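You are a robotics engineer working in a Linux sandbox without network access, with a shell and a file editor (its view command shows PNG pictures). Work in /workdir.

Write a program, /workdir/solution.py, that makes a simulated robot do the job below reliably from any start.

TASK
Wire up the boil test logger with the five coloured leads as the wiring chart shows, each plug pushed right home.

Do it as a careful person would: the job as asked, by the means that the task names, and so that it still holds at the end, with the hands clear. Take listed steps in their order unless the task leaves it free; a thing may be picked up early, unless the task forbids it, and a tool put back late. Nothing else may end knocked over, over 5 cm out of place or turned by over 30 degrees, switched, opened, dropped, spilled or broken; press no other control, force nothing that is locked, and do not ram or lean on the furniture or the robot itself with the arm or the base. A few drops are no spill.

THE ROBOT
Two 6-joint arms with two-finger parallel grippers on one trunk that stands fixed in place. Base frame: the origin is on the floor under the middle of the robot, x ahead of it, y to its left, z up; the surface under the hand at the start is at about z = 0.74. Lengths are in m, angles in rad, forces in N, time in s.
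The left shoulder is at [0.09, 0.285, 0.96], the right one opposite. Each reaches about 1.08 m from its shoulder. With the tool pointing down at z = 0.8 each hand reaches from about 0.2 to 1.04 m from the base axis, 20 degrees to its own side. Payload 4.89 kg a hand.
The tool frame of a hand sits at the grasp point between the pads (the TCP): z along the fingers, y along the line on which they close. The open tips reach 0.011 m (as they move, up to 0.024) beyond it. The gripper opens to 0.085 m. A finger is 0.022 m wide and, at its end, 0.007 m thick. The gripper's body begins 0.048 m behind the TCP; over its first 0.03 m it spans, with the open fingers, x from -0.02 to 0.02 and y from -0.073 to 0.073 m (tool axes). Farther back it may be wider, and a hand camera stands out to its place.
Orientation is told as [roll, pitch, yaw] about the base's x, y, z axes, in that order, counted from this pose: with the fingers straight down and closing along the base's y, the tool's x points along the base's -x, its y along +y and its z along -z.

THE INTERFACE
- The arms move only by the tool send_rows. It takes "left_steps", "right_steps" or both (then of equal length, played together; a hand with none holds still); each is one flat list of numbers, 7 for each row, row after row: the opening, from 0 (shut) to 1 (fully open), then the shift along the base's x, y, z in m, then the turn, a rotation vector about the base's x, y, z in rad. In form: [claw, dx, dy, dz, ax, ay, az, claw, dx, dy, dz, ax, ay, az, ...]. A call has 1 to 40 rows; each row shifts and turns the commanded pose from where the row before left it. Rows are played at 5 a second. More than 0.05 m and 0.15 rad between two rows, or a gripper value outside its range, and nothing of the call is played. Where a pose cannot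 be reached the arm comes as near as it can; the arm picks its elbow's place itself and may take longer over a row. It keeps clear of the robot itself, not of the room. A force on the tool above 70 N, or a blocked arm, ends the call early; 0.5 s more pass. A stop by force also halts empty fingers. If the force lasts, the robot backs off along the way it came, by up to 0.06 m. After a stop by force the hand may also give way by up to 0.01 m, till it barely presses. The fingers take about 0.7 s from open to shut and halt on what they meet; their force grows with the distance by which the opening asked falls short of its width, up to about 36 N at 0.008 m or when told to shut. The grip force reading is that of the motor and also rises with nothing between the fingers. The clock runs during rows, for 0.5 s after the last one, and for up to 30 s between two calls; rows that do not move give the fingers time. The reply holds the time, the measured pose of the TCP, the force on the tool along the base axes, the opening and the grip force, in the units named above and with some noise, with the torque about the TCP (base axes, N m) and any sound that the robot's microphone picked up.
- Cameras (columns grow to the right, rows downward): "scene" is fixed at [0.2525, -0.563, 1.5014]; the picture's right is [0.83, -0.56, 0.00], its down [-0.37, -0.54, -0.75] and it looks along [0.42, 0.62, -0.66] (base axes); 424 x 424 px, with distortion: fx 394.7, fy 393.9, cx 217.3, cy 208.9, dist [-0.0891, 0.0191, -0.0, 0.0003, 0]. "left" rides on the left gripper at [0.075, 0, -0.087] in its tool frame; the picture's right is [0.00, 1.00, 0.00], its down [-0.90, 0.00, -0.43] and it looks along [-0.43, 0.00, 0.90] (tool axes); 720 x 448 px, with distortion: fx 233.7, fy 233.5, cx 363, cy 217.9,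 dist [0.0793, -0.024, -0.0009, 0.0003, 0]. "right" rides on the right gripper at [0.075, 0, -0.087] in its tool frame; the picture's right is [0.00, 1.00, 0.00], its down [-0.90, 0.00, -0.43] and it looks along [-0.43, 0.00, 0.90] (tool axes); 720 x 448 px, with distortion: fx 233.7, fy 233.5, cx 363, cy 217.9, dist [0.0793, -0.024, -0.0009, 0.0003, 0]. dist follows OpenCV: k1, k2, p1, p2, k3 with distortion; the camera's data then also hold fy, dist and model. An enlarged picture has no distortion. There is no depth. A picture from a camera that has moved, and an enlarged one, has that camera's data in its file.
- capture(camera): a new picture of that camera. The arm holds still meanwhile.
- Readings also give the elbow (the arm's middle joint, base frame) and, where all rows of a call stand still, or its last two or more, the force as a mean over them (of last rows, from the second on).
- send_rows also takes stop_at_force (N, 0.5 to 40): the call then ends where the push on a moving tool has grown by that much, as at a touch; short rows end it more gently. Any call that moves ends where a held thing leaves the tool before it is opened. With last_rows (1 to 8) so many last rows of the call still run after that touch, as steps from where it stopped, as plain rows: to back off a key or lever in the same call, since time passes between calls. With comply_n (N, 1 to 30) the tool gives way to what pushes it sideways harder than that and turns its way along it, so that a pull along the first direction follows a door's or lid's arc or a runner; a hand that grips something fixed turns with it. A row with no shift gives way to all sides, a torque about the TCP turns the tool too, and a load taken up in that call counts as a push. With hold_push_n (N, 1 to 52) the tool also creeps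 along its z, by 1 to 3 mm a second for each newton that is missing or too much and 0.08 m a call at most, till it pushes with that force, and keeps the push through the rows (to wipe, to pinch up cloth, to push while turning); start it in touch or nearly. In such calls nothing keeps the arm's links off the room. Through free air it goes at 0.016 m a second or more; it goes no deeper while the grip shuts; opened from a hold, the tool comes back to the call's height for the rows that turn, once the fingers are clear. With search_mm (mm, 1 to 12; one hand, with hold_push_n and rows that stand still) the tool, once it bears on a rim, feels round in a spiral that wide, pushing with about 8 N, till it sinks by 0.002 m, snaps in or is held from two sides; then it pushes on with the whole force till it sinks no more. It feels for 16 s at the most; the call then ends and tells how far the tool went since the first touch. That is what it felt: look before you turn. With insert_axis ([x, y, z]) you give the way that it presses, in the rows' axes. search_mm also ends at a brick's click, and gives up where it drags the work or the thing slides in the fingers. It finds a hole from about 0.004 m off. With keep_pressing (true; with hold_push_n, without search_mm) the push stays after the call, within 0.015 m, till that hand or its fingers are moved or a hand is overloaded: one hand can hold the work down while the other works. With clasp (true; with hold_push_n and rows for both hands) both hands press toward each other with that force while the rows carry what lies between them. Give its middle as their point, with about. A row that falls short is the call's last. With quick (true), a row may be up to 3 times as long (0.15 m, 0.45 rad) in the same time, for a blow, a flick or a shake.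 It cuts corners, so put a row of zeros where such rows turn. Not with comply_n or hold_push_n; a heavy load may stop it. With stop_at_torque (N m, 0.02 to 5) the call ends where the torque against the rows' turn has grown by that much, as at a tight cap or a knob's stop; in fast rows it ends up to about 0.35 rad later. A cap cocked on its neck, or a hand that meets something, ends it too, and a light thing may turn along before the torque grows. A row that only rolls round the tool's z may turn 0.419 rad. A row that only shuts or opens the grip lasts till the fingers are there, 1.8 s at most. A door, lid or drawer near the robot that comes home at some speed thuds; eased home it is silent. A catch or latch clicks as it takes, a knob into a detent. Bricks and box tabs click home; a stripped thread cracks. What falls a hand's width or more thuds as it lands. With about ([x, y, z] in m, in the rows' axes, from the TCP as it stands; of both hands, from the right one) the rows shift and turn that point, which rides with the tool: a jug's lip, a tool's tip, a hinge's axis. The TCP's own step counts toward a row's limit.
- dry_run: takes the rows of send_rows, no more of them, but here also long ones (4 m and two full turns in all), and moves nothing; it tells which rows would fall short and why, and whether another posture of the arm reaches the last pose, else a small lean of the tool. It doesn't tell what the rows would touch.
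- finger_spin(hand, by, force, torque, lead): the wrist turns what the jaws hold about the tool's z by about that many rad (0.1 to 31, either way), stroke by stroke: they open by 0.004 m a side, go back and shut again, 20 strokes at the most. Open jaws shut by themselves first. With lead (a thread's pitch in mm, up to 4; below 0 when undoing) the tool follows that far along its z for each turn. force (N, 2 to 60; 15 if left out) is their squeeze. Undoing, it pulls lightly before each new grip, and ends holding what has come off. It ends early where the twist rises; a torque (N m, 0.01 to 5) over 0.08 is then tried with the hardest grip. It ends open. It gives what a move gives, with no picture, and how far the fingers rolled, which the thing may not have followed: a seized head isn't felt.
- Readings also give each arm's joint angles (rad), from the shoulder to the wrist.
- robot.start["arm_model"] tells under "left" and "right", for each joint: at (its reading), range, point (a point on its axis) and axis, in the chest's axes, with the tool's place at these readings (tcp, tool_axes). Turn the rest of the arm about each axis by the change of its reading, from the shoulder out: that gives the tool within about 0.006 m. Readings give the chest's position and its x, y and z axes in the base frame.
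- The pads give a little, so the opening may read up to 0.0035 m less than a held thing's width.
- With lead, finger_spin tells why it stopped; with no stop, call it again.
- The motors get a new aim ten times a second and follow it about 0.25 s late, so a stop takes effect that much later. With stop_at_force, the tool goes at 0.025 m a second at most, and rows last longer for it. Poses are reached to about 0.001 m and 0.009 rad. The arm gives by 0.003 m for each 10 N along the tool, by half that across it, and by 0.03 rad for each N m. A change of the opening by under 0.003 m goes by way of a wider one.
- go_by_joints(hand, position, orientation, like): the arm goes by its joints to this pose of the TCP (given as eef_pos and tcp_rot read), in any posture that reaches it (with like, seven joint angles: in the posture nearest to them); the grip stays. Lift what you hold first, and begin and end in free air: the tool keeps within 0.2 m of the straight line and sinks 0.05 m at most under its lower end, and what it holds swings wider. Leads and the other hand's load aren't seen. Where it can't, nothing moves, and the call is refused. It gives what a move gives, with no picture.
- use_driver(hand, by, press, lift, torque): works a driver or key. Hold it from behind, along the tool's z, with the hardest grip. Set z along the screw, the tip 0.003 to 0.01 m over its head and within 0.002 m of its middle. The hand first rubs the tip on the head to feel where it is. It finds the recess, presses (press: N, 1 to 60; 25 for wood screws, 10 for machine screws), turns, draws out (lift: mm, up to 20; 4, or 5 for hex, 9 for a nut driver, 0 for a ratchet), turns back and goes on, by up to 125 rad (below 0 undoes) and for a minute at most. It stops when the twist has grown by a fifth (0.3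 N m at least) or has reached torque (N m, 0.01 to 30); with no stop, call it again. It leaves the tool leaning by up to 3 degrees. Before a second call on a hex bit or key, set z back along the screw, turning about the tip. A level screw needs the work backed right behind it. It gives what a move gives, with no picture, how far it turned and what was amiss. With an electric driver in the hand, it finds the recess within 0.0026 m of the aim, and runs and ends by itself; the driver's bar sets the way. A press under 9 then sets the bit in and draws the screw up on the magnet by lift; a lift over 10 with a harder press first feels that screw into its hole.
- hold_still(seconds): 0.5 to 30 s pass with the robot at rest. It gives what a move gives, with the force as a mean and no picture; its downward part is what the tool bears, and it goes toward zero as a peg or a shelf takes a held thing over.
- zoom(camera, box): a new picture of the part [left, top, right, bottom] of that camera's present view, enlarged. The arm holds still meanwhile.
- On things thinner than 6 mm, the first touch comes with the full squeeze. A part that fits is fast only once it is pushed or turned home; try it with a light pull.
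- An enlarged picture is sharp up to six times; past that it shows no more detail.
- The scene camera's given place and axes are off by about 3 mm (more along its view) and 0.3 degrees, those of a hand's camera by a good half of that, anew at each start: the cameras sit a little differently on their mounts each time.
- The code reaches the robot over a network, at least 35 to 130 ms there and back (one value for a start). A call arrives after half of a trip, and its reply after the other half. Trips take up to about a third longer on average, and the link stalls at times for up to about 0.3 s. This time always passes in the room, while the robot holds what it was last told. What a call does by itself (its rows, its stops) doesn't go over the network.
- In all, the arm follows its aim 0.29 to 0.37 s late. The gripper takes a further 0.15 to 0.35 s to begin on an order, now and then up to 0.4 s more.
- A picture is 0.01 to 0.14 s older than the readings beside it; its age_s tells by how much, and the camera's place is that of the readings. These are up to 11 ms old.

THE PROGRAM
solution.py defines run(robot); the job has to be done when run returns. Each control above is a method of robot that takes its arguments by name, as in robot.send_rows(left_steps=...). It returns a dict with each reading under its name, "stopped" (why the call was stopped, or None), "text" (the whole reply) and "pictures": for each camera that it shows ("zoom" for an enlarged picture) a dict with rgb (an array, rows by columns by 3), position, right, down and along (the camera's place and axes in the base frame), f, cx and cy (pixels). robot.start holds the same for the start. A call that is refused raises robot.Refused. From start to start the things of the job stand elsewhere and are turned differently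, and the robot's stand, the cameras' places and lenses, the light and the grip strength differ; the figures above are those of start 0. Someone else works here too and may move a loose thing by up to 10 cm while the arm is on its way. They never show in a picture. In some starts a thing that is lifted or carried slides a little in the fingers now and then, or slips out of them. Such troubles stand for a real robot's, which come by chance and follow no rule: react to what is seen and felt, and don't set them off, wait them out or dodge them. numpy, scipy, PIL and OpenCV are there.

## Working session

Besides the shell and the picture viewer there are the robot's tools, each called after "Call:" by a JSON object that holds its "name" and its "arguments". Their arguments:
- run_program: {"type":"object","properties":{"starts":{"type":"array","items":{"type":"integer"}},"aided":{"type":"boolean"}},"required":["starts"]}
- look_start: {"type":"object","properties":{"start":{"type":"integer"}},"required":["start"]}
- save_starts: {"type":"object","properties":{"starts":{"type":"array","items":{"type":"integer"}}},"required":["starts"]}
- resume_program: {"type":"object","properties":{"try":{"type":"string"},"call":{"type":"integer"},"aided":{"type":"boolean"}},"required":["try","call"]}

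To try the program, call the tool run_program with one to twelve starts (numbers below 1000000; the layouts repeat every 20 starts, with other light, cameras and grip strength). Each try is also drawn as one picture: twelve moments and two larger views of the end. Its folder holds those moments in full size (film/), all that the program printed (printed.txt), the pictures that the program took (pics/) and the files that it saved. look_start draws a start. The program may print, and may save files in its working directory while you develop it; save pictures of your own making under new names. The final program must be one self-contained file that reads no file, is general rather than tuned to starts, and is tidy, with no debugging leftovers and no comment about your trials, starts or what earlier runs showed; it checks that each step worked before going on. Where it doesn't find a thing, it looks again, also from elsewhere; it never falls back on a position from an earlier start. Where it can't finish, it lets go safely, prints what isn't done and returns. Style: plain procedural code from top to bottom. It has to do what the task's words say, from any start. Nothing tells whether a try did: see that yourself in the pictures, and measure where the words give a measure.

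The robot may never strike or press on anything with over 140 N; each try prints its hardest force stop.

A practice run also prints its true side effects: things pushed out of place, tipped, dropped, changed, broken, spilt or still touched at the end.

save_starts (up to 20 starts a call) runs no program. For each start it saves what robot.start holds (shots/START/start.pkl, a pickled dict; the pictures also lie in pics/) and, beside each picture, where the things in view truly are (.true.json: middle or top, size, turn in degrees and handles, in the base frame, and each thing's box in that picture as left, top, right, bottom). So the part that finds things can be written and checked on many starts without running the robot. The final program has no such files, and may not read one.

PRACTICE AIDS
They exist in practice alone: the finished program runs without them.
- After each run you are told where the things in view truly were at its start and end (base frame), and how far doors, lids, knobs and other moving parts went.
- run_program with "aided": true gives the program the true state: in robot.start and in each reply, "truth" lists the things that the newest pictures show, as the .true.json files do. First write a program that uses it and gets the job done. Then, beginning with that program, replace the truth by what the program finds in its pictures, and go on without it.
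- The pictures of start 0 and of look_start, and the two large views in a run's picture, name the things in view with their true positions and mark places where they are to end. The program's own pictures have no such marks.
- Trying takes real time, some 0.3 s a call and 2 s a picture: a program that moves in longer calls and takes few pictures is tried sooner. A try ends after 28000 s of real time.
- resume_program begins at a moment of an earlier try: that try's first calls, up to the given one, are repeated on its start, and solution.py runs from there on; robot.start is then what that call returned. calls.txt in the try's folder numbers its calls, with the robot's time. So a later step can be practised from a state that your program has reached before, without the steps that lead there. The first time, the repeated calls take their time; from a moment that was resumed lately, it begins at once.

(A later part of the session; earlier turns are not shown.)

Call:
{"name": "run_program", "arguments": {"starts": [320,321,322,323,324,325,326,327,328,329,330,331]}}

```text
start 320: the program ran to its end; ended at 867 s after 487 calls; force stops 0; side effects: none; picture: runs/030_start320/film.png
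truly, at the start (base frame, m): green lead middle [0.463, 0.368, 0.743]; green plug middle [0.586, 0.357, 0.746], turned -109.0 degrees; green plug middle [0.566, 0.301, 0.746], turned -109.0 degrees; blue lead middle [0.532, 0.269, 0.743]; blue plug middle [0.657, 0.249, 0.746], turned -120.0 degrees; blue plug middle [0.627, 0.197, 0.746], turned -120.0 degrees; yellow lead middle [0.567, 0.018, 0.744]; yellow plug middle [0.66, 0.1, 0.746], turned -64.0 degrees; yellow plug middle [0.686, 0.046, 0.746], turned -63.0 degrees; grey lead middle [0.489, -0.065, 0.743]; grey plug middle [0.604, -0.03, 0.745], turned -88.0 degrees; grey plug middle [0.608, -0.085, 0.745], turned -86.0 degrees; red lead middle [0.537, -0.165, 0.743]; red plug middle [0.654, -0.137, 0.746], turned -91.0 degrees; red plug middle [0.653, -0.197, 0.746], turned -91.0 degrees; spool of solder middle [0.84, 0.55, 0.754], turned -138.0 degrees
truly, at the end (base frame, m): green lead middle [0.615, 0.216, 0.759]; green plug middle [0.728, 0.295, 0.78], turned -90.0 degrees; green plug middle [0.728, 0.135, 0.78], turned -90.0 degrees; blue lead middle [0.623, 0.291, 0.76]; blue plug middle [0.728, 0.405, 0.78], turned -90.0 degrees; blue plug middle [0.728, 0.19, 0.78], turned -90.0 degrees; yellow lead middle [0.635, 0.202, 0.765]; yellow plug middle [0.728, 0.35, 0.78], turned -90.0 degrees; yellow plug middle [0.728, 0.08, 0.78], turned -90.0 degrees; grey lead middle [0.648, -0.009, 0.764]; grey plug middle [0.726, 0.025, 0.78], turned -90.0 degrees; grey plug middle [0.726, -0.145, 0.78], turned -90.0 degrees; red lead middle [0.627, -0.149, 0.758]; red plug middle [0.726, -0.03, 0.78], turned -88.0 degrees; red plug middle [0.727, -0.265, 0.78], turned -90.0 degrees

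start 321: the program ran to its end; ended at 685 s after 382 calls; force stops 0; side effects: none; picture: runs/030_start321/film.png
truly, at the start (base frame, m): green lead middle [0.639, 0.431, 0.743]; green plug middle [0.763, 0.441, 0.746], turned -100.0 degrees; green plug middle [0.752, 0.381, 0.746], turned -100.0 degrees; blue lead middle [0.55, 0.105, 0.743]; blue plug middle [0.665, 0.148, 0.746], turned -83.0 degrees; blue plug middle [0.672, 0.089, 0.746], turned -83.0 degrees; yellow lead middle [0.635, 0.052, 0.747]; yellow plug middle [0.749, 0.089, 0.746], turned -84.0 degrees; yellow plug middle [0.756, 0.029, 0.746], turned -84.0 degrees; grey lead middle [0.619, -0.035, 0.742]; grey plug middle [0.738, -0.011, 0.745], turned -93.0 degrees; grey plug middle [0.735, -0.071, 0.745], turned -93.0 degrees; red lead middle [0.599, -0.205, 0.743]; red plug middle [0.717, -0.178, 0.746], turned -91.0 degrees; red plug middle [0.716, -0.238, 0.746], turned -91.0 degrees
truly, at the end (base frame, m): green lead middle [0.716, 0.218, 0.758]; green plug middle [0.828, 0.295, 0.78], turned -90.0 degrees; green plug middle [0.828, 0.135, 0.78], turned -90.0 degrees; blue lead middle [0.723, 0.302, 0.76]; blue plug middle [0.828, 0.405, 0.78], turned -90.0 degrees; blue plug middle [0.828, 0.19, 0.78], turned -90.0 degrees; yellow lead middle [0.731, 0.218, 0.767]; yellow plug middle [0.828, 0.35, 0.78], turned -90.0 degrees; yellow plug middle [0.828, 0.08, 0.78], turned -90.0 degrees; grey lead middle [0.717, -0.063, 0.76]; grey plug middle [0.826, 0.025, 0.78], turned -90.0 degrees; grey plug middle [0.826, -0.145, 0.78], turned -90.0 degrees; red lead middle [0.726, -0.147, 0.761]; red plug middle [0.827, -0.03, 0.78], turned -90.0 degrees; red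 plug middle [0.827, -0.265, 0.78], turned -90.0 degrees

start 322: the program ran to its end; ended at 877 s after 471 calls; force stops 0; side effects: none; picture: runs/030_start322/film.png
truly, at the start (base frame, m): green lead middle [0.618, 0.374, 0.743]; green plug middle [0.736, 0.336, 0.746], turned -122.0 degrees; green plug middle [0.704, 0.285, 0.746], turned -122.0 degrees; blue lead middle [0.625, 0.097, 0.743]; blue plug middle [0.706, 0.19, 0.746], turned -55.0 degrees; blue plug middle [0.74, 0.141, 0.746], turned -55.0 degrees; yellow lead middle [0.619, -0.026, 0.744]; yellow plug middle [0.73, 0.024, 0.746], turned -79.0 degrees; yellow plug middle [0.741, -0.035, 0.746], turned -79.0 degrees; grey lead middle [0.562, -0.111, 0.744]; grey plug middle [0.661, -0.037, 0.745], turned -64.0 degrees; grey plug middle [0.68, -0.095, 0.745], turned -64.0 degrees; red lead middle [0.503, -0.193, 0.743]; red plug middle [0.612, -0.204, 0.746], turned -118.0 degrees; red plug middle [0.613, -0.263, 0.746], turned -109.0 degrees
truly, at the end (base frame, m): green lead middle [0.666, 0.166, 0.758]; green plug middle [0.778, 0.245, 0.78], turned -90.0 degrees; green plug middle [0.778, 0.085, 0.78], turned -90.0 degrees; blue lead middle [0.672, 0.244, 0.76]; blue plug middle [0.778, 0.355, 0.78], turned -90.0 degrees; blue plug middle [0.778, 0.14, 0.78], turned -90.0 degrees; yellow lead middle [0.68, 0.165, 0.765]; yellow plug middle [0.778, 0.3, 0.78], turned -90.0 degrees; yellow plug middle [0.778, 0.03, 0.78], turned -90.0 degrees; grey lead middle [0.672, -0.123, 0.761]; grey plug middle [0.776, -0.025, 0.78], turned -90.0 degrees; grey plug middle [0.777, -0.195, 0.78], turned -90.0 degrees; red lead middle [0.699, -0.214, 0.764]; red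 plug middle [0.777, -0.08, 0.78], turned -90.0 degrees; red plug middle [0.777, -0.315, 0.78], turned -90.0 degrees

start 323: the program ran to its end; ended at 697 s after 389 calls; force stops 0; side effects: none; picture: runs/030_start323/film.png
truly, at the start (base frame, m): green lead middle [0.525, 0.361, 0.743]; green plug middle [0.649, 0.369, 0.746], turned -100.0 degrees; green plug middle [0.638, 0.31, 0.746], turned -100.0 degrees; blue lead middle [0.501, 0.179, 0.743]; blue plug middle [0.602, 0.25, 0.746], turned -69.0 degrees; blue plug middle [0.624, 0.193, 0.746], turned -69.0 degrees; yellow lead middle [0.562, 0.057, 0.743]; yellow plug middle [0.674, 0.109, 0.746], turned -79.0 degrees; yellow plug middle [0.685, 0.05, 0.746], turned -79.0 degrees; grey lead middle [0.577, -0.09, 0.742]; grey plug middle [0.677, -0.103, 0.745], turned -88.0 degrees; grey plug middle [0.679, -0.163, 0.745], turned -88.0 degrees; red lead middle [0.467, -0.175, 0.743]; red plug middle [0.574, -0.118, 0.746], turned -76.0 degrees; red plug middle [0.588, -0.176, 0.746], turned -76.0 degrees
truly, at the end (base frame, m): green lead middle [0.616, 0.217, 0.758]; green plug middle [0.728, 0.295, 0.78], turned -90.0 degrees; green plug middle [0.728, 0.135, 0.78], turned -90.0 degrees; blue lead middle [0.623, 0.294, 0.76]; blue plug middle [0.728, 0.405, 0.78], turned -90.0 degrees; blue plug middle [0.728, 0.19, 0.78], turned -90.0 degrees; yellow lead middle [0.632, 0.214, 0.765]; yellow plug middle [0.728, 0.35, 0.78], turned -90.0 degrees; yellow plug middle [0.728, 0.08, 0.78], turned -90.0 degrees; grey lead middle [0.625, -0.037, 0.76]; grey plug middle [0.727, 0.025, 0.78], turned -90.0 degrees; grey plug middle [0.727, -0.145, 0.78], turned -90.0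 degrees; red lead middle [0.626, -0.147, 0.76]; red plug middle [0.727, -0.03, 0.78], turned -90.0 degrees; red plug middle [0.727, -0.265, 0.78], turned -90.0 degrees

start 324: the program ran to its end; ended at 719 s after 388 calls; force stops 0; side effects: none; picture: runs/030_start324/film.png
truly, at the start (base frame, m): green lead middle [0.621, 0.367, 0.743]; green plug middle [0.736, 0.414, 0.746], turned -82.0 degrees; green plug middle [0.744, 0.354, 0.746], turned -82.0 degrees; blue lead middle [0.601, 0.167, 0.744]; blue plug middle [0.685, 0.256, 0.746], turned -59.0 degrees; blue plug middle [0.719, 0.206, 0.746], turned -59.0 degrees; yellow lead middle [0.59, 0.129, 0.743]; yellow plug middle [0.713, 0.137, 0.747], turned -96.0 degrees; yellow plug middle [0.702, 0.079, 0.746], turned -99.0 degrees; grey lead middle [0.59, -0.134, 0.742]; grey plug middle [0.685, -0.059, 0.745], turned -66.0 degrees; grey plug middle [0.709, -0.114, 0.745], turned -66.0 degrees; red lead middle [0.606, -0.269, 0.743]; red plug middle [0.717, -0.221, 0.746], turned -81.0 degrees; red plug middle [0.727, -0.28, 0.746], turned -81.0 degrees
truly, at the end (base frame, m): green lead middle [0.672, 0.183, 0.76]; green plug middle [0.778, 0.245, 0.78], turned -90.0 degrees; green plug middle [0.778, 0.085, 0.78], turned -90.0 degrees; blue lead middle [0.681, 0.232, 0.758]; blue plug middle [0.778, 0.355, 0.78], turned -90.0 degrees; blue plug middle [0.778, 0.14, 0.78], turned -90.0 degrees; yellow lead middle [0.683, 0.164, 0.76]; yellow plug middle [0.778, 0.3, 0.78], turned -90.0 degrees; yellow plug middle [0.778, 0.03, 0.78], turned -90.0 degrees; grey lead middle [0.667, -0.108, 0.759]; grey plug middle [0.776, -0.025, 0.78], turned -90.0 degrees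; grey plug middle [0.776, -0.195, 0.78], turned -90.0 degrees; red lead middle [0.676, -0.198, 0.761]; red plug middle [0.777, -0.08, 0.78], turned -90.0 degrees; red plug middle [0.777, -0.315, 0.78], turned -90.0 degrees

start 325: the program ran to its end; ended at 738 s after 383 calls; force stops 0; side effects: none; picture: runs/030_start325/film.png
truly, at the start (base frame, m): green lead middle [0.577, 0.338, 0.743]; green plug middle [0.7, 0.344, 0.746], turned -101.0 degrees; green plug middle [0.688, 0.285, 0.746], turned -101.0 degrees; blue lead middle [0.552, 0.142, 0.744]; blue plug middle [0.657, 0.217, 0.746], turned -68.0 degrees; blue plug middle [0.669, 0.158, 0.746], turned -68.0 degrees; yellow lead middle [0.562, 0.061, 0.743]; yellow plug middle [0.684, 0.067, 0.746], turned -100.0 degrees; yellow plug middle [0.674, 0.007, 0.746], turned -103.0 degrees; grey lead middle [0.563, -0.095, 0.742]; grey plug middle [0.683, -0.083, 0.745], turned -99.0 degrees; grey plug middle [0.674, -0.143, 0.745], turned -99.0 degrees; red lead middle [0.548, -0.229, 0.743]; red plug middle [0.669, -0.225, 0.746], turned -102.0 degrees; red plug middle [0.656, -0.284, 0.746], turned -102.0 degrees
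truly, at the end (base frame, m): green lead middle [0.665, 0.166, 0.759]; green plug middle [0.778, 0.245, 0.78], turned -90.0 degrees; green plug middle [0.778, 0.085, 0.78], turned -90.0 degrees; blue lead middle [0.672, 0.246, 0.76]; blue plug middle [0.778, 0.355, 0.78], turned -90.0 degrees; blue plug middle [0.778, 0.14, 0.78], turned -90.0 degrees; yellow lead middle [0.682, 0.165, 0.764]; yellow plug middle [0.778, 0.3, 0.78], turned -90.0 degrees; yellow plug middle [0.778, 0.03, 0.78], turned -90.0 degrees; grey lead middle [0.667, -0.108, 0.76]; grey plug middle [0.776, -0.025, 0.78], turned -90.0 degrees; grey plug middle [0.776, -0.195, 0.78], turned -90.0 degrees; red lead middle [0.676, -0.198, 0.761]; red plug middle [0.777, -0.08, 0.78], turned -90.0 degrees; red plug middle [0.777, -0.315, 0.78], turned -90.0 degrees

start 326: the program ran to its end; ended at 929 s after 498 calls; force stops 0; side effects: none; picture: runs/030_start326/film.png
truly, at the start (base frame, m): green lead middle [0.608, 0.369, 0.743]; green plug middle [0.731, 0.353, 0.746], turned -112.0 degrees; green plug middle [0.708, 0.297, 0.746], turned -112.0 degrees; blue lead middle [0.642, 0.15, 0.743]; blue plug middle [0.746, 0.217, 0.746], turned -71.0 degrees; blue plug middle [0.765, 0.16, 0.746], turned -71.0 degrees; yellow lead middle [0.677, -0.023, 0.743]; yellow plug middle [0.797, 0.006, 0.746], turned -91.0 degrees; yellow plug middle [0.797, -0.054, 0.746], turned -90.0 degrees; grey lead middle [0.56, -0.012, 0.743]; grey plug middle [0.674, -0.032, 0.745], turned -114.0 degrees; grey plug middle [0.662, -0.086, 0.745], turned -113.0 degrees; red lead middle [0.655, -0.256, 0.743]; red plug middle [0.767, -0.208, 0.746], turned -81.0 degrees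; red plug middle [0.776, -0.267, 0.746], turned -81.0 degrees
truly, at the end (base frame, m): green lead middle [0.716, 0.167, 0.757]; green plug middle [0.828, 0.245, 0.78], turned -90.0 degrees; green plug middle [0.828, 0.085, 0.78], turned -90.0 degrees; blue lead middle [0.722, 0.245, 0.759]; blue plug middle [0.828, 0.355, 0.78], turned -90.0 degrees; blue plug middle [0.828, 0.14, 0.78], turned -90.0 degrees; yellow lead middle [0.732, 0.157, 0.762]; yellow plug middle [0.828, 0.3, 0.78], turned -89.0 degrees; yellow plug middle [0.828, 0.03, 0.78], turned -91.0 degrees; grey lead middle [0.718, -0.118, 0.759]; grey plug middle [0.827, -0.025, 0.78], turned -90.0 degrees; grey plug middle [0.826, -0.195, 0.78], turned -90.0 degrees; red lead middle [0.726, -0.198, 0.761]; red plug middle [0.827, -0.08, 0.78], turned -90.0 degrees; red plug middle [0.827, -0.315, 0.78], turned -90.0 degrees

start 327: the program ran to its end; ended at 776 s after 427 calls; force stops 0; side effects: none; picture: runs/030_start327/film.png
truly, at the start (base frame, m): green lead middle [0.709, 0.399, 0.743]; green plug middle [0.831, 0.378, 0.746], turned -114.0 degrees; green plug middle [0.807, 0.323, 0.746], turned -114.0 degrees; blue lead middle [0.682, 0.225, 0.743]; blue plug middle [0.805, 0.234, 0.746], turned -100.0 degrees; blue plug middle [0.795, 0.175, 0.746], turned -100.0 degrees; yellow lead middle [0.714, 0.109, 0.743]; yellow plug middle [0.837, 0.125, 0.746], turned -96.0 degrees; yellow plug middle [0.83, 0.065, 0.746], turned -96.0 degrees; grey lead middle [0.67, 0.014, 0.742]; grey plug middle [0.792, 0.016, 0.745], turned -103.0 degrees; grey plug middle [0.778, -0.042, 0.745], turned -103.0 degrees; red lead middle [0.705, -0.172, 0.743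]; red plug middle [0.812, -0.117, 0.746], turned -77.0 degrees; red plug middle [0.826, -0.175, 0.746], turned -77.0 degrees
truly, at the end (base frame, m): green lead middle [0.766, 0.218, 0.758]; green plug middle [0.878, 0.295, 0.78], turned -90.0 degrees; green plug middle [0.878, 0.135, 0.78], turned -90.0 degrees; blue lead middle [0.773, 0.294, 0.759]; blue plug middle [0.878, 0.405, 0.78], turned -90.0 degrees; blue plug middle [0.878, 0.19, 0.78], turned -90.0 degrees; yellow lead middle [0.782, 0.214, 0.765]; yellow plug middle [0.878, 0.35, 0.78], turned -90.0 degrees; yellow plug middle [0.878, 0.08, 0.78], turned -90.0 degrees; grey lead middle [0.767, -0.059, 0.76]; grey plug middle [0.876, 0.025, 0.78], turned -90.0 degrees; grey plug middle [0.877, -0.145, 0.78], turned -90.0 degrees; red lead middle [0.776, -0.149, 0.759]; red plug middle [0.876, -0.03, 0.779], turned -90.0 degrees; red plug middle [0.877, -0.265, 0.78], turned -90.0 degrees

start 328: the program ran to its end; ended at 718 s after 404 calls; force stops 0; side effects: none; picture: runs/030_start328/film.png
truly, at the start (base frame, m): green lead middle [0.525, 0.421, 0.743]; green plug middle [0.64, 0.374, 0.746], turned -126.0 degrees; green plug middle [0.604, 0.326, 0.746], turned -126.0 degrees; blue lead middle [0.57, 0.275, 0.743]; blue plug middle [0.691, 0.299, 0.746], turned -93.0 degrees; blue plug middle [0.688, 0.24, 0.746], turned -93.0 degrees; yellow lead middle [0.563, 0.132, 0.743]; yellow plug middle [0.686, 0.126, 0.746], turned -107.0 degrees; yellow plug middle [0.669, 0.069, 0.746], turned -107.0 degrees; grey lead middle [0.629, -0.069, 0.742]; grey plug middle [0.75, -0.077, 0.745], turned -108.0 degrees; grey plug middle [0.731, -0.134, 0.745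], turned -108.0 degrees; red lead middle [0.472, -0.135, 0.743]; red plug middle [0.592, -0.117, 0.746], turned -96.0 degrees; red plug middle [0.586, -0.176, 0.746], turned -96.0 degrees
truly, at the end (base frame, m): green lead middle [0.665, 0.216, 0.759]; green plug middle [0.778, 0.295, 0.78], turned -90.0 degrees; green plug middle [0.778, 0.135, 0.78], turned -90.0 degrees; blue lead middle [0.672, 0.296, 0.76]; blue plug middle [0.778, 0.405, 0.78], turned -90.0 degrees; blue plug middle [0.778, 0.19, 0.78], turned -90.0 degrees; yellow lead middle [0.682, 0.214, 0.765]; yellow plug middle [0.778, 0.35, 0.78], turned -90.0 degrees; yellow plug middle [0.778, 0.08, 0.78], turned -90.0 degrees; grey lead middle [0.667, -0.058, 0.76]; grey plug middle [0.777, 0.025, 0.78], turned -90.0 degrees; grey plug middle [0.777, -0.145, 0.78], turned -90.0 degrees; red lead middle [0.676, -0.149, 0.76]; red plug middle [0.777, -0.03, 0.78], turned -90.0 degrees; red plug middle [0.777, -0.265, 0.779], turned -90.0 degrees

start 329: the program ran to its end; ended at 996 s after 576 calls; force stops 0; side effects: none; picture: runs/030_start329/film.png
truly, at the start (base frame, m): green lead middle [0.564, 0.418, 0.743]; green plug middle [0.684, 0.39, 0.746], turned -117.0 degrees; green plug middle [0.657, 0.337, 0.746], turned -117.0 degrees; blue lead middle [0.455, 0.129, 0.744]; blue plug middle [0.566, 0.185, 0.746], turned -76.0 degrees; blue plug middle [0.578, 0.127, 0.746], turned -79.0 degrees; yellow lead middle [0.562, 0.075, 0.743]; yellow plug middle [0.685, 0.09, 0.746], turned -97.0 degrees; yellow plug middle [0.678, 0.03, 0.746], turned -97.0 degrees; grey lead middle [0.535, -0.161, 0.743]; grey plug middle [0.629, -0.083, 0.745], turned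 -68.0 degrees; grey plug middle [0.654, -0.138, 0.745], turned -66.0 degrees; red lead middle [0.462, -0.193, 0.744]; red plug middle [0.579, -0.149, 0.746], turned -82.0 degrees; red plug middle [0.578, -0.203, 0.747], turned -88.0 degrees
truly, at the end (base frame, m): green lead middle [0.616, 0.169, 0.758]; green plug middle [0.728, 0.245, 0.78], turned -90.0 degrees; green plug middle [0.728, 0.085, 0.78], turned -90.0 degrees; blue lead middle [0.622, 0.247, 0.759]; blue plug middle [0.728, 0.355, 0.78], turned -90.0 degrees; blue plug middle [0.728, 0.14, 0.78], turned -90.0 degrees; yellow lead middle [0.632, 0.165, 0.764]; yellow plug middle [0.728, 0.3, 0.78], turned -90.0 degrees; yellow plug middle [0.728, 0.03, 0.78], turned -90.0 degrees; grey lead middle [0.629, -0.136, 0.758]; grey plug middle [0.726, -0.025, 0.78], turned -89.0 degrees; grey plug middle [0.726, -0.195, 0.78], turned -90.0 degrees; red lead middle [0.636, -0.191, 0.761]; red plug middle [0.727, -0.08, 0.78], turned -90.0 degrees; red plug middle [0.726, -0.315, 0.779], turned -91.0 degrees

start 330: the program ran to its end; ended at 771 s after 415 calls; force stops 0; side effects: none; picture: runs/030_start330/film.png
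truly, at the start (base frame, m): green lead middle [0.631, 0.253, 0.743]; green plug middle [0.716, 0.342, 0.746], turned -56.0 degrees; green plug middle [0.748, 0.291, 0.746], turned -56.0 degrees; blue lead middle [0.586, 0.147, 0.744]; blue plug middle [0.702, 0.189, 0.746], turned -78.0 degrees; blue plug middle [0.707, 0.139, 0.746], turned -89.0 degrees; yellow lead middle [0.607, 0.067, 0.743]; yellow plug middle [0.73, 0.054, 0.746], turned -110.0 degrees; yellow plug middle [0.71, -0.002, 0.746], turned -110.0 degrees; grey lead middle [0.58, -0.058, 0.742]; grey plug middle [0.701, -0.057, 0.745], turned -104.0 degrees; grey plug middle [0.687, -0.115, 0.745], turned -104.0 degrees; red lead middle [0.62, -0.223, 0.743]; red plug middle [0.734, -0.181, 0.746], turned -84.0 degrees; red plug middle [0.74, -0.241, 0.746], turned -84.0 degrees
truly, at the end (base frame, m): green lead middle [0.715, 0.167, 0.758]; green plug middle [0.828, 0.245, 0.78], turned -90.0 degrees; green plug middle [0.828, 0.085, 0.78], turned -90.0 degrees; blue lead middle [0.722, 0.244, 0.76]; blue plug middle [0.828, 0.355, 0.78], turned -90.0 degrees; blue plug middle [0.828, 0.14, 0.78], turned -90.0 degrees; yellow lead middle [0.732, 0.164, 0.765]; yellow plug middle [0.828, 0.3, 0.78], turned -90.0 degrees; yellow plug middle [0.828, 0.03, 0.78], turned -90.0 degrees; grey lead middle [0.717, -0.109, 0.76]; grey plug middle [0.827, -0.025, 0.78], turned -90.0 degrees; grey plug middle [0.826, -0.195, 0.78], turned -90.0 degrees; red lead middle [0.726, -0.198, 0.759]; red plug middle [0.827, -0.08, 0.78], turned -90.0 degrees; red plug middle [0.827, -0.315, 0.78], turned -90.0 degrees

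start 331: the program ran to its end; ended at 759 s after 416 calls; force stops 0; side effects: none; picture: runs/030_start331/film.png
truly, at the start (base frame, m): green lead middle [0.495, 0.231, 0.743]; green plug middle [0.58, 0.321, 0.746], turned -58.0 degrees; green plug middle [0.612, 0.27, 0.746], turned -58.0 degrees; blue lead middle [0.577, 0.253, 0.747]; blue plug middle [0.7, 0.246, 0.746], turned -112.0 degrees; blue plug middle [0.678, 0.191, 0.746], turned -112.0 degrees; yellow lead middle [0.55, 0.081, 0.743]; yellow plug middle [0.665, 0.124, 0.746], turned -83.0 degrees; yellow plug middle [0.672, 0.065, 0.746], turned -83.0 degrees; grey lead middle [0.611, -0.025, 0.742]; grey plug middle [0.728, -0.056, 0.745], turned -119.0 degrees; grey plug middle [0.699, -0.108, 0.745], turned -119.0 degrees; red lead middle [0.579, -0.25, 0.743]; red plug middle [0.682, -0.186, 0.746], turned -72.0 degrees; red plug middle [0.7, -0.243, 0.746], turned -72.0 degrees
truly, at the end (base frame, m): green lead middle [0.665, 0.164, 0.761]; green plug middle [0.778, 0.245, 0.78], turned -90.0 degrees; green plug middle [0.778, 0.085, 0.78], turned -90.0 degrees; blue lead middle [0.673, 0.247, 0.76]; blue plug middle [0.778, 0.355, 0.78], turned -90.0 degrees; blue plug middle [0.778, 0.14, 0.78], turned -90.0 degrees; yellow lead middle [0.682, 0.165, 0.762]; yellow plug middle [0.778, 0.3, 0.78], turned -90.0 degrees; yellow plug middle [0.778, 0.03, 0.78], turned -90.0 degrees; grey lead middle [0.667, -0.108, 0.76]; grey plug middle [0.777, -0.025, 0.78], turned -90.0 degrees; grey plug middle [0.776, -0.195, 0.78], turned -90.0 degrees; red lead middle [0.676, -0.196, 0.761]; red plug middle [0.777, -0.08, 0.78], turned -90.0 degrees; red plug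 middle [0.777, -0.315, 0.78], turned -90.0 degrees
```

```bash
cd /workdir; for d in runs/030_*; do echo "$d: $(wc -c < $d/printed.txt) $(cat $d/printed.txt | head -3)"; done; ls runs/030_start329
```

```text
runs/030_start320: 0 
runs/030_start321: 0 
runs/030_start322: 0 
runs/030_start323: 0 
runs/030_start324: 0 
runs/030_start325: 0 
runs/030_start326: 0 
runs/030_start327: 0 
runs/030_start328: 0 
runs/030_start329: 0 
runs/030_start330: 0 
runs/030_start331: 0 
calls.txt
film
film.png
pics
printed.txt
solution.py
```

View /workdir/runs/030_start329/film.png

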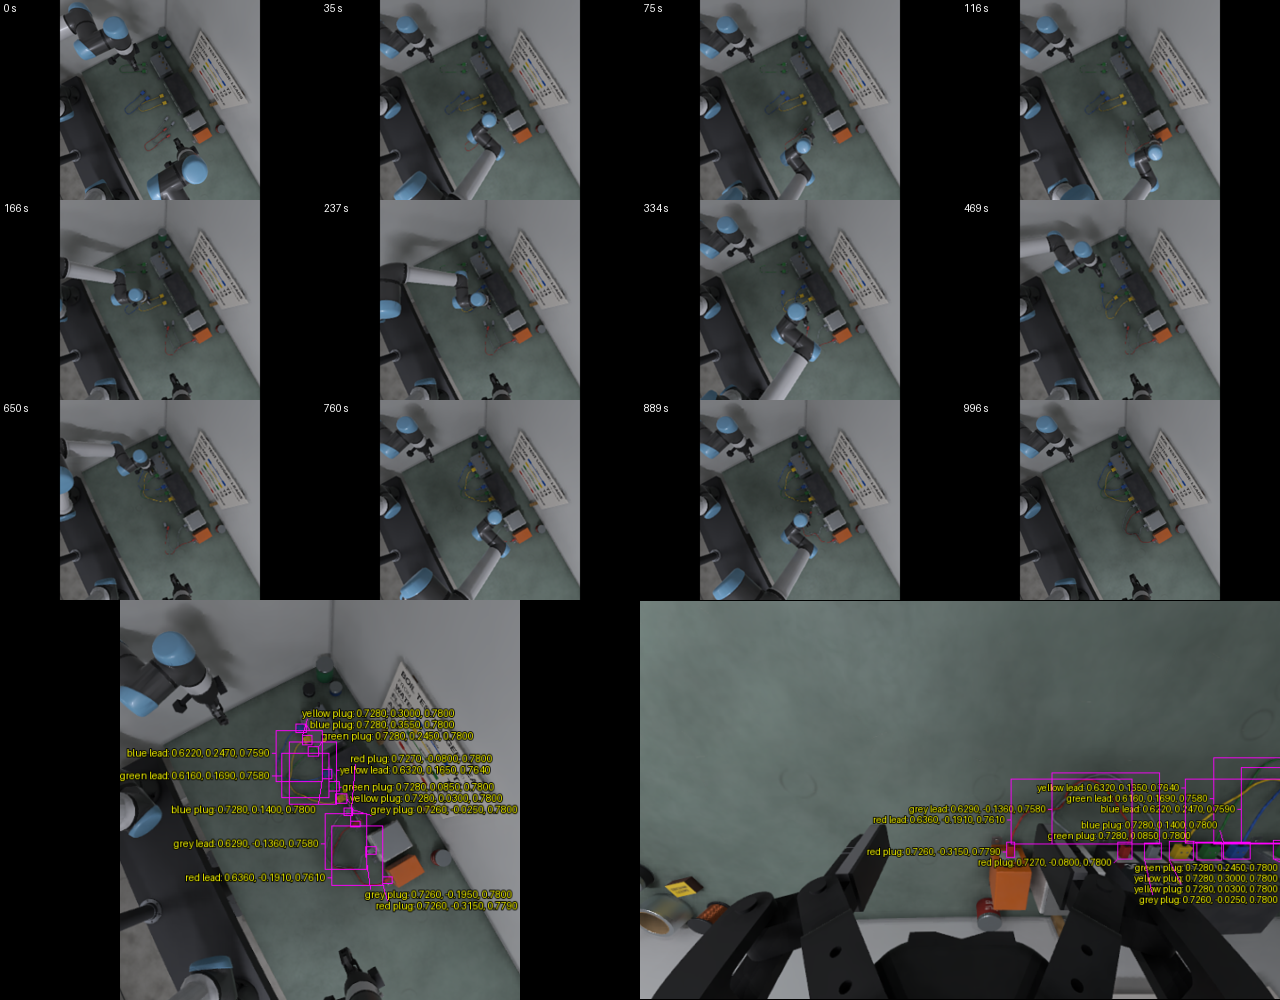

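Call:
{"name": "run_program", "arguments": {"starts": [332,333,334,335,336,337,338,339,7342,15346,40009,90017]}}

```text
start 332: the program ran to its end; ended at 725 s after 385 calls; force stops 0; side effects: none; picture: runs/031_start332/film.png
truly, at the start (base frame, m): green lead middle [0.609, 0.321, 0.743]; green plug middle [0.72, 0.374, 0.746], turned -79.0 degrees; green plug middle [0.732, 0.316, 0.746], turned -79.0 degrees; blue lead middle [0.579, 0.164, 0.743]; blue plug middle [0.677, 0.239, 0.746], turned -67.0 degrees; blue plug middle [0.701, 0.184, 0.746], turned -67.0 degrees; yellow lead middle [0.54, 0.018, 0.743]; yellow plug middle [0.653, 0.068, 0.746], turned -80.0 degrees; yellow plug middle [0.663, 0.009, 0.746], turned -80.0 degrees; grey lead middle [0.611, -0.103, 0.742]; grey plug middle [0.707, -0.065, 0.745], turned -59.0 degrees; grey plug middle [0.737, -0.116, 0.745], turned -59.0 degrees; red lead middle [0.475, -0.137, 0.743]; red plug middle [0.597, -0.134, 0.746], turned -103.0 degrees; red plug middle [0.583, -0.192, 0.746], turned -103.0 degrees; spool of solder middle [0.89, 0.55, 0.754], turned -138.0 degrees
truly, at the end (base frame, m): green lead middle [0.667, 0.205, 0.759]; green plug middle [0.778, 0.295, 0.78], turned -90.0 degrees; green plug middle [0.778, 0.135, 0.78], turned -90.0 degrees; blue lead middle [0.673, 0.29, 0.76]; blue plug middle [0.778, 0.405, 0.78], turned -90.0 degrees; blue plug middle [0.778, 0.19, 0.78], turned -90.0 degrees; yellow lead middle [0.683, 0.219, 0.763]; yellow plug middle [0.778, 0.35, 0.78], turned -90.0 degrees; yellow plug middle [0.778, 0.08, 0.78], turned -90.0 degrees; grey lead middle [0.673, -0.038, 0.759]; grey plug middle [0.776, 0.025, 0.78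], turned -90.0 degrees; grey plug middle [0.776, -0.145, 0.78], turned -90.0 degrees; red lead middle [0.676, -0.149, 0.76]; red plug middle [0.777, -0.03, 0.78], turned -90.0 degrees; red plug middle [0.777, -0.265, 0.78], turned -90.0 degrees

start 333: the program ran to its end; ended at 804 s after 451 calls; force stops 0; side effects: none; picture: runs/031_start333/film.png
truly, at the start (base frame, m): green lead middle [0.575, 0.303, 0.743]; green plug middle [0.676, 0.374, 0.746], turned -69.0 degrees; green plug middle [0.698, 0.317, 0.746], turned -69.0 degrees; blue lead middle [0.54, 0.165, 0.743]; blue plug middle [0.625, 0.255, 0.746], turned -57.0 degrees; blue plug middle [0.657, 0.205, 0.747], turned -57.0 degrees; yellow lead middle [0.608, 0.136, 0.743]; yellow plug middle [0.73, 0.155, 0.746], turned -95.0 degrees; yellow plug middle [0.725, 0.096, 0.746], turned -96.0 degrees; grey lead middle [0.583, 0.019, 0.742]; grey plug middle [0.703, 0.007, 0.745], turned -110.0 degrees; grey plug middle [0.683, -0.05, 0.745], turned -110.0 degrees; red lead middle [0.589, -0.286, 0.743]; red plug middle [0.673, -0.199, 0.746], turned -58.0 degrees; red plug middle [0.705, -0.25, 0.746], turned -58.0 degrees
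truly, at the end (base frame, m): green lead middle [0.665, 0.217, 0.76]; green plug middle [0.778, 0.295, 0.78], turned -90.0 degrees; green plug middle [0.778, 0.135, 0.78], turned -90.0 degrees; blue lead middle [0.675, 0.293, 0.759]; blue plug middle [0.778, 0.19, 0.78], turned -90.0 degrees; yellow lead middle [0.682, 0.214, 0.762]; yellow plug middle [0.778, 0.35, 0.78], turned -90.0 degrees; yellow plug middle [0.778, 0.08, 0.78], turned -90.0 degrees; grey lead middle [0.667, -0.059, 0.759]; grey plug middle [0.776, 0.025, 0.78], turned -90.0 degrees; grey plug middle [0.777, -0.145, 0.78], turned -90.0 degrees; red lead middle [0.676, -0.148, 0.76]; red plug middle [0.777, -0.03, 0.78], turned -90.0 degrees; red plug middle [0.777, -0.265, 0.78], turned -90.0 degrees

start 334: the program ran to its end; ended at 725 s after 382 calls; force stops 0; side effects: none; picture: runs/031_start334/film.png
truly, at the start (base frame, m): green lead middle [0.598, 0.319, 0.743]; green plug middle [0.71, 0.369, 0.746], turned -80.0 degrees; green plug middle [0.721, 0.31, 0.746], turned -80.0 degrees; blue lead middle [0.557, 0.088, 0.743]; blue plug middle [0.633, 0.185, 0.746], turned -52.0 degrees; blue plug middle [0.67, 0.138, 0.746], turned -52.0 degrees; yellow lead middle [0.566, -0.022, 0.743]; yellow plug middle [0.68, 0.027, 0.746], turned -81.0 degrees; yellow plug middle [0.69, -0.032, 0.746], turned -81.0 degrees; grey lead middle [0.615, -0.18, 0.742]; grey plug middle [0.704, -0.098, 0.745], turned -61.0 degrees; grey plug middle [0.732, -0.151, 0.745], turned -64.0 degrees; red lead middle [0.615, -0.242, 0.744]; red plug middle [0.736, -0.261, 0.746], turned -108.0 degrees; red plug middle [0.71, -0.314, 0.746], turned -111.0 degrees; spool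 of solder middle [0.89, 0.5, 0.754], turned -138.0 degrees
truly, at the end (base frame, m): green lead middle [0.666, 0.17, 0.758]; green plug middle [0.778, 0.245, 0.78], turned -90.0 degrees; green plug middle [0.778, 0.085, 0.78], turned -90.0 degrees; blue lead middle [0.672, 0.244, 0.76]; blue plug middle [0.778, 0.355, 0.78], turned -90.0 degrees; blue plug middle [0.778, 0.14, 0.78], turned -90.0 degrees; yellow lead middle [0.681, 0.165, 0.765]; yellow plug middle [0.778, 0.3, 0.78], turned -90.0 degrees; yellow plug middle [0.778, 0.03, 0.78], turned -90.0 degrees; grey lead middle [0.667, -0.11, 0.76]; grey plug middle [0.776, -0.025, 0.78], turned -90.0 degrees; grey plug middle [0.776, -0.195, 0.78], turned -90.0 degrees; red lead middle [0.676, -0.198, 0.761]; red plug middle [0.777, -0.08, 0.78], turned -90.0 degrees; red plug middle [0.777, -0.315, 0.78], turned -90.0 degrees

start 335: the program ran to its end; ended at 1079 s after 597 calls; force stops 0; side effects: none; picture: runs/031_start335/film.png
truly, at the start (base frame, m): green lead middle [0.591, 0.308, 0.743]; green plug middle [0.666, 0.406, 0.746], turned -51.0 degrees; green plug middle [0.703, 0.359, 0.746], turned -51.0 degrees; blue lead middle [0.534, 0.173, 0.743]; blue plug middle [0.649, 0.23, 0.746], turned -75.0 degrees; blue plug middle [0.651, 0.174, 0.746], turned -76.0 degrees; yellow lead middle [0.6, 0.109, 0.744]; yellow plug middle [0.723, 0.121, 0.746], turned -98.0 degrees; yellow plug middle [0.714, 0.062, 0.746], turned -100.0 degrees; grey lead middle [0.554, -0.052, 0.742]; grey plug middle [0.657, 0.013, 0.745], turned -72.0 degrees; grey plug middle [0.675, -0.044, 0.745], turned -72.0 degrees; red lead middle [0.507, -0.166, 0.743]; red plug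 middle [0.612, -0.105, 0.746], turned -74.0 degrees; red plug middle [0.628, -0.163, 0.746], turned -74.0 degrees
truly, at the end (base frame, m): green lead middle [0.681, 0.258, 0.762]; green plug middle [0.777, 0.296, 0.78], turned -92.0 degrees; green plug middle [0.778, 0.135, 0.78], turned -90.0 degrees; blue lead middle [0.682, 0.278, 0.756]; blue plug middle [0.778, 0.19, 0.78], turned -90.0 degrees; yellow lead middle [0.683, 0.215, 0.762]; yellow plug middle [0.778, 0.35, 0.78], turned -90.0 degrees; yellow plug middle [0.778, 0.08, 0.78], turned -90.0 degrees; grey lead middle [0.667, -0.058, 0.76]; grey plug middle [0.776, 0.025, 0.78], turned -90.0 degrees; grey plug middle [0.776, -0.145, 0.78], turned -90.0 degrees; red lead middle [0.676, -0.149, 0.759]; red plug middle [0.777, -0.03, 0.78], turned -90.0 degrees; red plug middle [0.777, -0.265, 0.78], turned -90.0 degrees

start 336: the program ran to its end; ended at 1026 s after 536 calls; force stops 0; side effects: none; picture: runs/031_start336/film.png
truly, at the start (base frame, m): green lead middle [0.585, 0.238, 0.743]; green plug middle [0.667, 0.331, 0.746], turned -55.0 degrees; green plug middle [0.701, 0.282, 0.746], turned -55.0 degrees; blue lead middle [0.525, 0.126, 0.743]; blue plug middle [0.631, 0.19, 0.746], turned -73.0 degrees; blue plug middle [0.649, 0.132, 0.746], turned -73.0 degrees; yellow lead middle [0.608, 0.053, 0.743]; yellow plug middle [0.731, 0.056, 0.746], turned -102.0 degrees; yellow plug middle [0.718, -0.002, 0.746], turned -102.0 degrees; grey lead middle [0.583, -0.106, 0.742]; grey plug middle [0.697, -0.065, 0.745], turned -84.0 degrees; grey plug middle [0.703, -0.124, 0.745], turned -84.0 degrees; red lead middle [0.562, -0.294, 0.743]; red plug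 middle [0.669, -0.237, 0.746], turned -77.0 degrees; red plug middle [0.683, -0.296, 0.746], turned -77.0 degrees
truly, at the end (base frame, m): green lead middle [0.668, 0.177, 0.758]; green plug middle [0.778, 0.244, 0.78], turned -88.0 degrees; green plug middle [0.778, 0.085, 0.78], turned -90.0 degrees; blue lead middle [0.672, 0.245, 0.76]; blue plug middle [0.778, 0.355, 0.78], turned -90.0 degrees; blue plug middle [0.778, 0.14, 0.78], turned -90.0 degrees; yellow lead middle [0.681, 0.164, 0.766]; yellow plug middle [0.778, 0.3, 0.78], turned -90.0 degrees; yellow plug middle [0.778, 0.03, 0.78], turned -90.0 degrees; grey lead middle [0.667, -0.11, 0.76]; grey plug middle [0.777, -0.025, 0.78], turned -90.0 degrees; grey plug middle [0.776, -0.195, 0.78], turned -90.0 degrees; red lead middle [0.676, -0.198, 0.761]; red plug middle [0.777, -0.08, 0.78], turned -90.0 degrees; red plug middle [0.777, -0.315, 0.78], turned -90.0 degrees

start 337: the program ran to its end; ended at 988 s after 545 calls; force stops 0; side effects: none; picture: runs/031_start337/film.png
truly, at the start (base frame, m): green lead middle [0.526, 0.331, 0.743]; green plug middle [0.649, 0.332, 0.746], turned -103.0 degrees; green plug middle [0.635, 0.274, 0.746], turned -103.0 degrees; blue lead middle [0.5, 0.107, 0.743]; blue plug middle [0.608, 0.166, 0.746], turned -76.0 degrees; blue plug middle [0.623, 0.108, 0.746], turned -76.0 degrees; yellow lead middle [0.657, 0.11, 0.744]; yellow plug middle [0.747, 0.174, 0.746], turned -121.0 degrees; yellow plug middle [0.717, 0.123, 0.746], turned -121.0 degrees; grey lead middle [0.558, -0.041, 0.742]; grey plug middle [0.678, -0.056, 0.745], turned -112.0 degrees; grey plug middle [0.656, -0.112, 0.745], turned -112.0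 degrees; red lead middle [0.468, -0.08, 0.743]; red plug middle [0.585, -0.11, 0.746], turned -119.0 degrees; red plug middle [0.557, -0.162, 0.746], turned -119.0 degrees
truly, at the end (base frame, m): green lead middle [0.665, 0.166, 0.759]; green plug middle [0.778, 0.245, 0.78], turned -90.0 degrees; green plug middle [0.778, 0.085, 0.78], turned -91.0 degrees; blue lead middle [0.673, 0.244, 0.76]; blue plug middle [0.778, 0.355, 0.78], turned -89.0 degrees; blue plug middle [0.778, 0.14, 0.78], turned -90.0 degrees; yellow lead middle [0.691, 0.155, 0.764]; yellow plug middle [0.778, 0.3, 0.78], turned -90.0 degrees; yellow plug middle [0.778, 0.03, 0.78], turned -90.0 degrees; grey lead middle [0.667, -0.109, 0.761]; grey plug middle [0.776, -0.025, 0.78], turned -90.0 degrees; grey plug middle [0.776, -0.195, 0.78], turned -90.0 degrees; red lead middle [0.676, -0.2, 0.758]; red plug middle [0.777, -0.08, 0.779], turned -90.0 degrees; red plug middle [0.777, -0.315, 0.779], turned -90.0 degrees

start 338: the program ran to its end; ended at 778 s after 436 calls; force stops 0; side effects: none; picture: runs/031_start338/film.png
truly, at the start (base frame, m): green lead middle [0.724, 0.35, 0.743]; green plug middle [0.84, 0.391, 0.746], turned -85.0 degrees; green plug middle [0.846, 0.331, 0.746], turned -85.0 degrees; blue lead middle [0.708, 0.184, 0.743]; blue plug middle [0.813, 0.25, 0.746], turned -72.0 degrees; blue plug middle [0.831, 0.193, 0.746], turned -72.0 degrees; yellow lead middle [0.659, 0.019, 0.743]; yellow plug middle [0.776, 0.059, 0.746], turned -85.0 degrees; yellow plug middle [0.781, -0.001, 0.746], turned -85.0 degrees; grey lead middle [0.749, -0.117, 0.742]; grey plug middle [0.869, -0.132, 0.745], turned -112.0 degrees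; grey plug middle [0.847, -0.188, 0.745], turned -112.0 degrees; red lead middle [0.739, -0.346, 0.743]; red plug middle [0.824, -0.259, 0.746], turned -59.0 degrees; red plug middle [0.855, -0.31, 0.746], turned -59.0 degrees
truly, at the end (base frame, m): green lead middle [0.766, 0.161, 0.759]; green plug middle [0.878, 0.245, 0.78], turned -90.0 degrees; green plug middle [0.878, 0.085, 0.78], turned -90.0 degrees; blue lead middle [0.772, 0.245, 0.76]; blue plug middle [0.878, 0.355, 0.78], turned -90.0 degrees; blue plug middle [0.878, 0.14, 0.78], turned -90.0 degrees; yellow lead middle [0.782, 0.164, 0.765]; yellow plug middle [0.878, 0.3, 0.78], turned -90.0 degrees; yellow plug middle [0.878, 0.03, 0.78], turned -90.0 degrees; grey lead middle [0.767, -0.11, 0.761]; grey plug middle [0.876, -0.025, 0.781], turned -90.0 degrees; grey plug middle [0.876, -0.195, 0.78], turned -90.0 degrees; red lead middle [0.776, -0.198, 0.761]; red plug middle [0.877, -0.08, 0.78], turned -90.0 degrees; red plug middle [0.877, -0.315, 0.78], turned -90.0 degrees

start 339: the program ran to its end; ended at 911 s after 493 calls; force stops 0; side effects: none; picture: runs/031_start339/film.png
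truly, at the start (base frame, m): green lead middle [0.532, 0.394, 0.743]; green plug middle [0.655, 0.384, 0.746], turned -109.0 degrees; green plug middle [0.636, 0.327, 0.746], turned -109.0 degrees; blue lead middle [0.483, 0.177, 0.743]; blue plug middle [0.605, 0.159, 0.746], turned -112.0 degrees; blue plug middle [0.582, 0.104, 0.746], turned -112.0 degrees; yellow lead middle [0.539, 0.07, 0.743]; yellow plug middle [0.661, 0.095, 0.746], turned -78.0 degrees; yellow plug middle [0.656, 0.041, 0.746], turned -91.0 degrees; grey lead middle [0.5, -0.023, 0.742]; grey plug middle [0.617, -0.035, 0.745], turned -106.0 degrees; grey plug middle [0.602, -0.091, 0.745], turned -112.0 degrees; red lead middle [0.512, -0.258, 0.743]; red plug middle [0.625, -0.214, 0.746], turned -83.0 degrees; red plug middle [0.632, -0.274, 0.746], turned -83.0 degrees
truly, at the end (base frame, m): green lead middle [0.634, 0.209, 0.76]; green plug middle [0.728, 0.245, 0.78], turned -90.0 degrees; green plug middle [0.728, 0.085, 0.78], turned -90.0 degrees; blue lead middle [0.623, 0.245, 0.759]; blue plug middle [0.728, 0.355, 0.78], turned -90.0 degrees; blue plug middle [0.728, 0.14, 0.78], turned -90.0 degrees; yellow lead middle [0.633, 0.164, 0.762]; yellow plug middle [0.728, 0.3, 0.78], turned -90.0 degrees; yellow plug middle [0.728, 0.03, 0.78], turned -90.0 degrees; grey lead middle [0.617, -0.109, 0.759]; grey plug middle [0.726, -0.025, 0.78], turned -90.0 degrees; grey plug middle [0.727, -0.195, 0.78], turned -90.0 degrees; red lead middle [0.626, -0.198, 0.761]; red plug middle [0.727, -0.08, 0.78], turned -90.0 degrees; red plug middle [0.727, -0.315, 0.78], turned -90.0 degrees

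start 7342: the program ran to its end; ended at 866 s after 460 calls; force stops 0; side effects: none; picture: runs/031_start7342/film.png
truly, at the start (base frame, m): green lead middle [0.618, 0.374, 0.743]; green plug middle [0.736, 0.336, 0.746], turned -122.0 degrees; green plug middle [0.704, 0.285, 0.746], turned -122.0 degrees; blue lead middle [0.625, 0.097, 0.743]; blue plug middle [0.706, 0.19, 0.746], turned -55.0 degrees; blue plug middle [0.74, 0.141, 0.746], turned -55.0 degrees; yellow lead middle [0.619, -0.026, 0.744]; yellow plug middle [0.73, 0.024, 0.746], turned -79.0 degrees; yellow plug middle [0.741, -0.035, 0.746], turned -79.0 degrees; grey lead middle [0.562, -0.111, 0.744]; grey plug middle [0.661, -0.037, 0.745], turned -64.0 degrees; grey plug middle [0.68, -0.095, 0.745], turned -64.0 degrees; red lead middle [0.503, -0.193, 0.743]; red plug middle [0.612, -0.204, 0.746], turned -118.0 degrees; red plug middle [0.613, -0.263, 0.746], turned -109.0 degrees
truly, at the end (base frame, m): green lead middle [0.665, 0.166, 0.758]; green plug middle [0.778, 0.245, 0.78], turned -90.0 degrees; green plug middle [0.778, 0.085, 0.78], turned -90.0 degrees; blue lead middle [0.672, 0.245, 0.76]; blue plug middle [0.778, 0.355, 0.78], turned -90.0 degrees; blue plug middle [0.778, 0.14, 0.78], turned -90.0 degrees; yellow lead middle [0.681, 0.162, 0.765]; yellow plug middle [0.778, 0.3, 0.78], turned -90.0 degrees; yellow plug middle [0.778, 0.03, 0.78], turned -90.0 degrees; grey lead middle [0.672, -0.124, 0.761]; grey plug middle [0.776, -0.025, 0.78], turned -90.0 degrees; grey plug middle [0.776, -0.195, 0.78], turned -90.0 degrees; red lead middle [0.699, -0.215, 0.765]; red plug middle [0.777, -0.08, 0.78], turned -90.0 degrees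; red plug middle [0.777, -0.315, 0.78], turned -90.0 degrees

start 15346: the program ran to its end; ended at 992 s after 525 calls; force stops 0; side effects: none; picture: runs/031_start15346/film.png
truly, at the start (base frame, m): green lead middle [0.608, 0.37, 0.743]; green plug middle [0.73, 0.353, 0.746], turned -112.0 degrees; green plug middle [0.708, 0.298, 0.746], turned -112.0 degrees; blue lead middle [0.642, 0.15, 0.743]; blue plug middle [0.746, 0.217, 0.746], turned -71.0 degrees; blue plug middle [0.765, 0.16, 0.746], turned -71.0 degrees; yellow lead middle [0.677, -0.023, 0.743]; yellow plug middle [0.797, 0.006, 0.746], turned -91.0 degrees; yellow plug middle [0.797, -0.054, 0.746], turned -90.0 degrees; grey lead middle [0.56, -0.012, 0.743]; grey plug middle [0.674, -0.032, 0.745], turned -114.0 degrees; grey plug middle [0.662, -0.086, 0.745], turned -113.0 degrees; red lead middle [0.655, -0.256, 0.743]; red plug middle [0.767, -0.208, 0.746], turned -81.0 degrees; red plug middle [0.776, -0.267, 0.746], turned -81.0 degrees
truly, at the end (base frame, m): green lead middle [0.716, 0.167, 0.757]; green plug middle [0.828, 0.245, 0.78], turned -90.0 degrees; green plug middle [0.828, 0.085, 0.78], turned -90.0 degrees; blue lead middle [0.722, 0.244, 0.759]; blue plug middle [0.828, 0.355, 0.78], turned -90.0 degrees; blue plug middle [0.828, 0.14, 0.78], turned -90.0 degrees; yellow lead middle [0.733, 0.155, 0.762]; yellow plug middle [0.828, 0.3, 0.78], turned -89.0 degrees; yellow plug middle [0.828, 0.03, 0.78], turned -90.0 degrees; grey lead middle [0.718, -0.117, 0.759]; grey plug middle [0.827, -0.025, 0.78], turned -90.0 degrees; grey plug middle [0.827, -0.195, 0.78], turned -90.0 degrees; red lead middle [0.726, -0.198,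 0.761]; red plug middle [0.827, -0.08, 0.78], turned -90.0 degrees; red plug middle [0.827, -0.315, 0.78], turned -90.0 degrees

start 40009: the program ran to its end; ended at 1223 s after 690 calls; force stops 0; side effects: none; picture: runs/031_start40009/film.png
truly, at the start (base frame, m): green lead middle [0.564, 0.418, 0.743]; green plug middle [0.684, 0.39, 0.746], turned -117.0 degrees; green plug middle [0.657, 0.337, 0.746], turned -117.0 degrees; blue lead middle [0.455, 0.129, 0.744]; blue plug middle [0.566, 0.185, 0.746], turned -76.0 degrees; blue plug middle [0.578, 0.127, 0.746], turned -79.0 degrees; yellow lead middle [0.562, 0.075, 0.743]; yellow plug middle [0.685, 0.09, 0.746], turned -97.0 degrees; yellow plug middle [0.678, 0.03, 0.746], turned -97.0 degrees; grey lead middle [0.535, -0.161, 0.743]; grey plug middle [0.629, -0.083, 0.745], turned -68.0 degrees; grey plug middle [0.654, -0.138, 0.745], turned -66.0 degrees; red lead middle [0.462, -0.193, 0.744]; red plug middle [0.579, -0.149, 0.746], turned -82.0 degrees; red plug middle [0.578, -0.203, 0.747], turned -88.0 degrees
truly, at the end (base frame, m): green lead middle [0.623, 0.194, 0.76]; green plug middle [0.728, 0.245, 0.78], turned -89.0 degrees; green plug middle [0.728, 0.086, 0.78], turned -91.0 degrees; blue lead middle [0.624, 0.234, 0.761]; blue plug middle [0.728, 0.14, 0.78], turned -90.0 degrees; yellow lead middle [0.632, 0.164, 0.766]; yellow plug middle [0.728, 0.3, 0.78], turned -90.0 degrees; yellow plug middle [0.728, 0.03, 0.78], turned -90.0 degrees; grey lead middle [0.625, -0.131, 0.756]; grey plug middle [0.726, -0.025, 0.78], turned -89.0 degrees; grey plug middle [0.726, -0.195, 0.78], turned -90.0 degrees; red lead middle [0.626, -0.189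, 0.763]; red plug middle [0.726, -0.08, 0.781], turned -89.0 degrees; red plug middle [0.727, -0.315, 0.78], turned -91.0 degrees

start 90017: the program ran to its end; ended at 926 s after 523 calls; force stops 0; side effects: none; picture: runs/031_start90017/film.png
truly, at the start (base frame, m): green lead middle [0.526, 0.331, 0.743]; green plug middle [0.649, 0.332, 0.746], turned -103.0 degrees; green plug middle [0.635, 0.274, 0.746], turned -103.0 degrees; blue lead middle [0.5, 0.107, 0.743]; blue plug middle [0.608, 0.166, 0.746], turned -76.0 degrees; blue plug middle [0.623, 0.108, 0.746], turned -76.0 degrees; yellow lead middle [0.657, 0.11, 0.744]; yellow plug middle [0.747, 0.174, 0.746], turned -121.0 degrees; yellow plug middle [0.717, 0.123, 0.746], turned -121.0 degrees; grey lead middle [0.558, -0.041, 0.742]; grey plug middle [0.678, -0.056, 0.745], turned -112.0 degrees; grey plug middle [0.656, -0.112, 0.745], turned -112.0 degrees; red lead middle [0.468, -0.08, 0.743]; red plug middle [0.585, -0.11, 0.746], turned -119.0 degrees; red plug middle [0.557, -0.162, 0.746], turned -119.0 degrees
truly, at the end (base frame, m): green lead middle [0.667, 0.178, 0.76]; green plug middle [0.778, 0.245, 0.78], turned -90.0 degrees; green plug middle [0.778, 0.085, 0.78], turned -90.0 degrees; blue lead middle [0.672, 0.247, 0.761]; blue plug middle [0.778, 0.355, 0.78], turned -90.0 degrees; blue plug middle [0.778, 0.14, 0.78], turned -90.0 degrees; yellow lead middle [0.692, 0.155, 0.765]; yellow plug middle [0.778, 0.3, 0.78], turned -90.0 degrees; yellow plug middle [0.778, 0.03, 0.78], turned -90.0 degrees; grey lead middle [0.667, -0.11, 0.761]; grey plug middle [0.776, -0.025, 0.78], turned -90.0 degrees; grey plug middle [0.776,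 -0.195, 0.78], turned -90.0 degrees; red lead middle [0.676, -0.199, 0.759]; red plug middle [0.777, -0.08, 0.78], turned -90.0 degrees; red plug middle [0.777, -0.315, 0.78], turned -90.0 degrees
```

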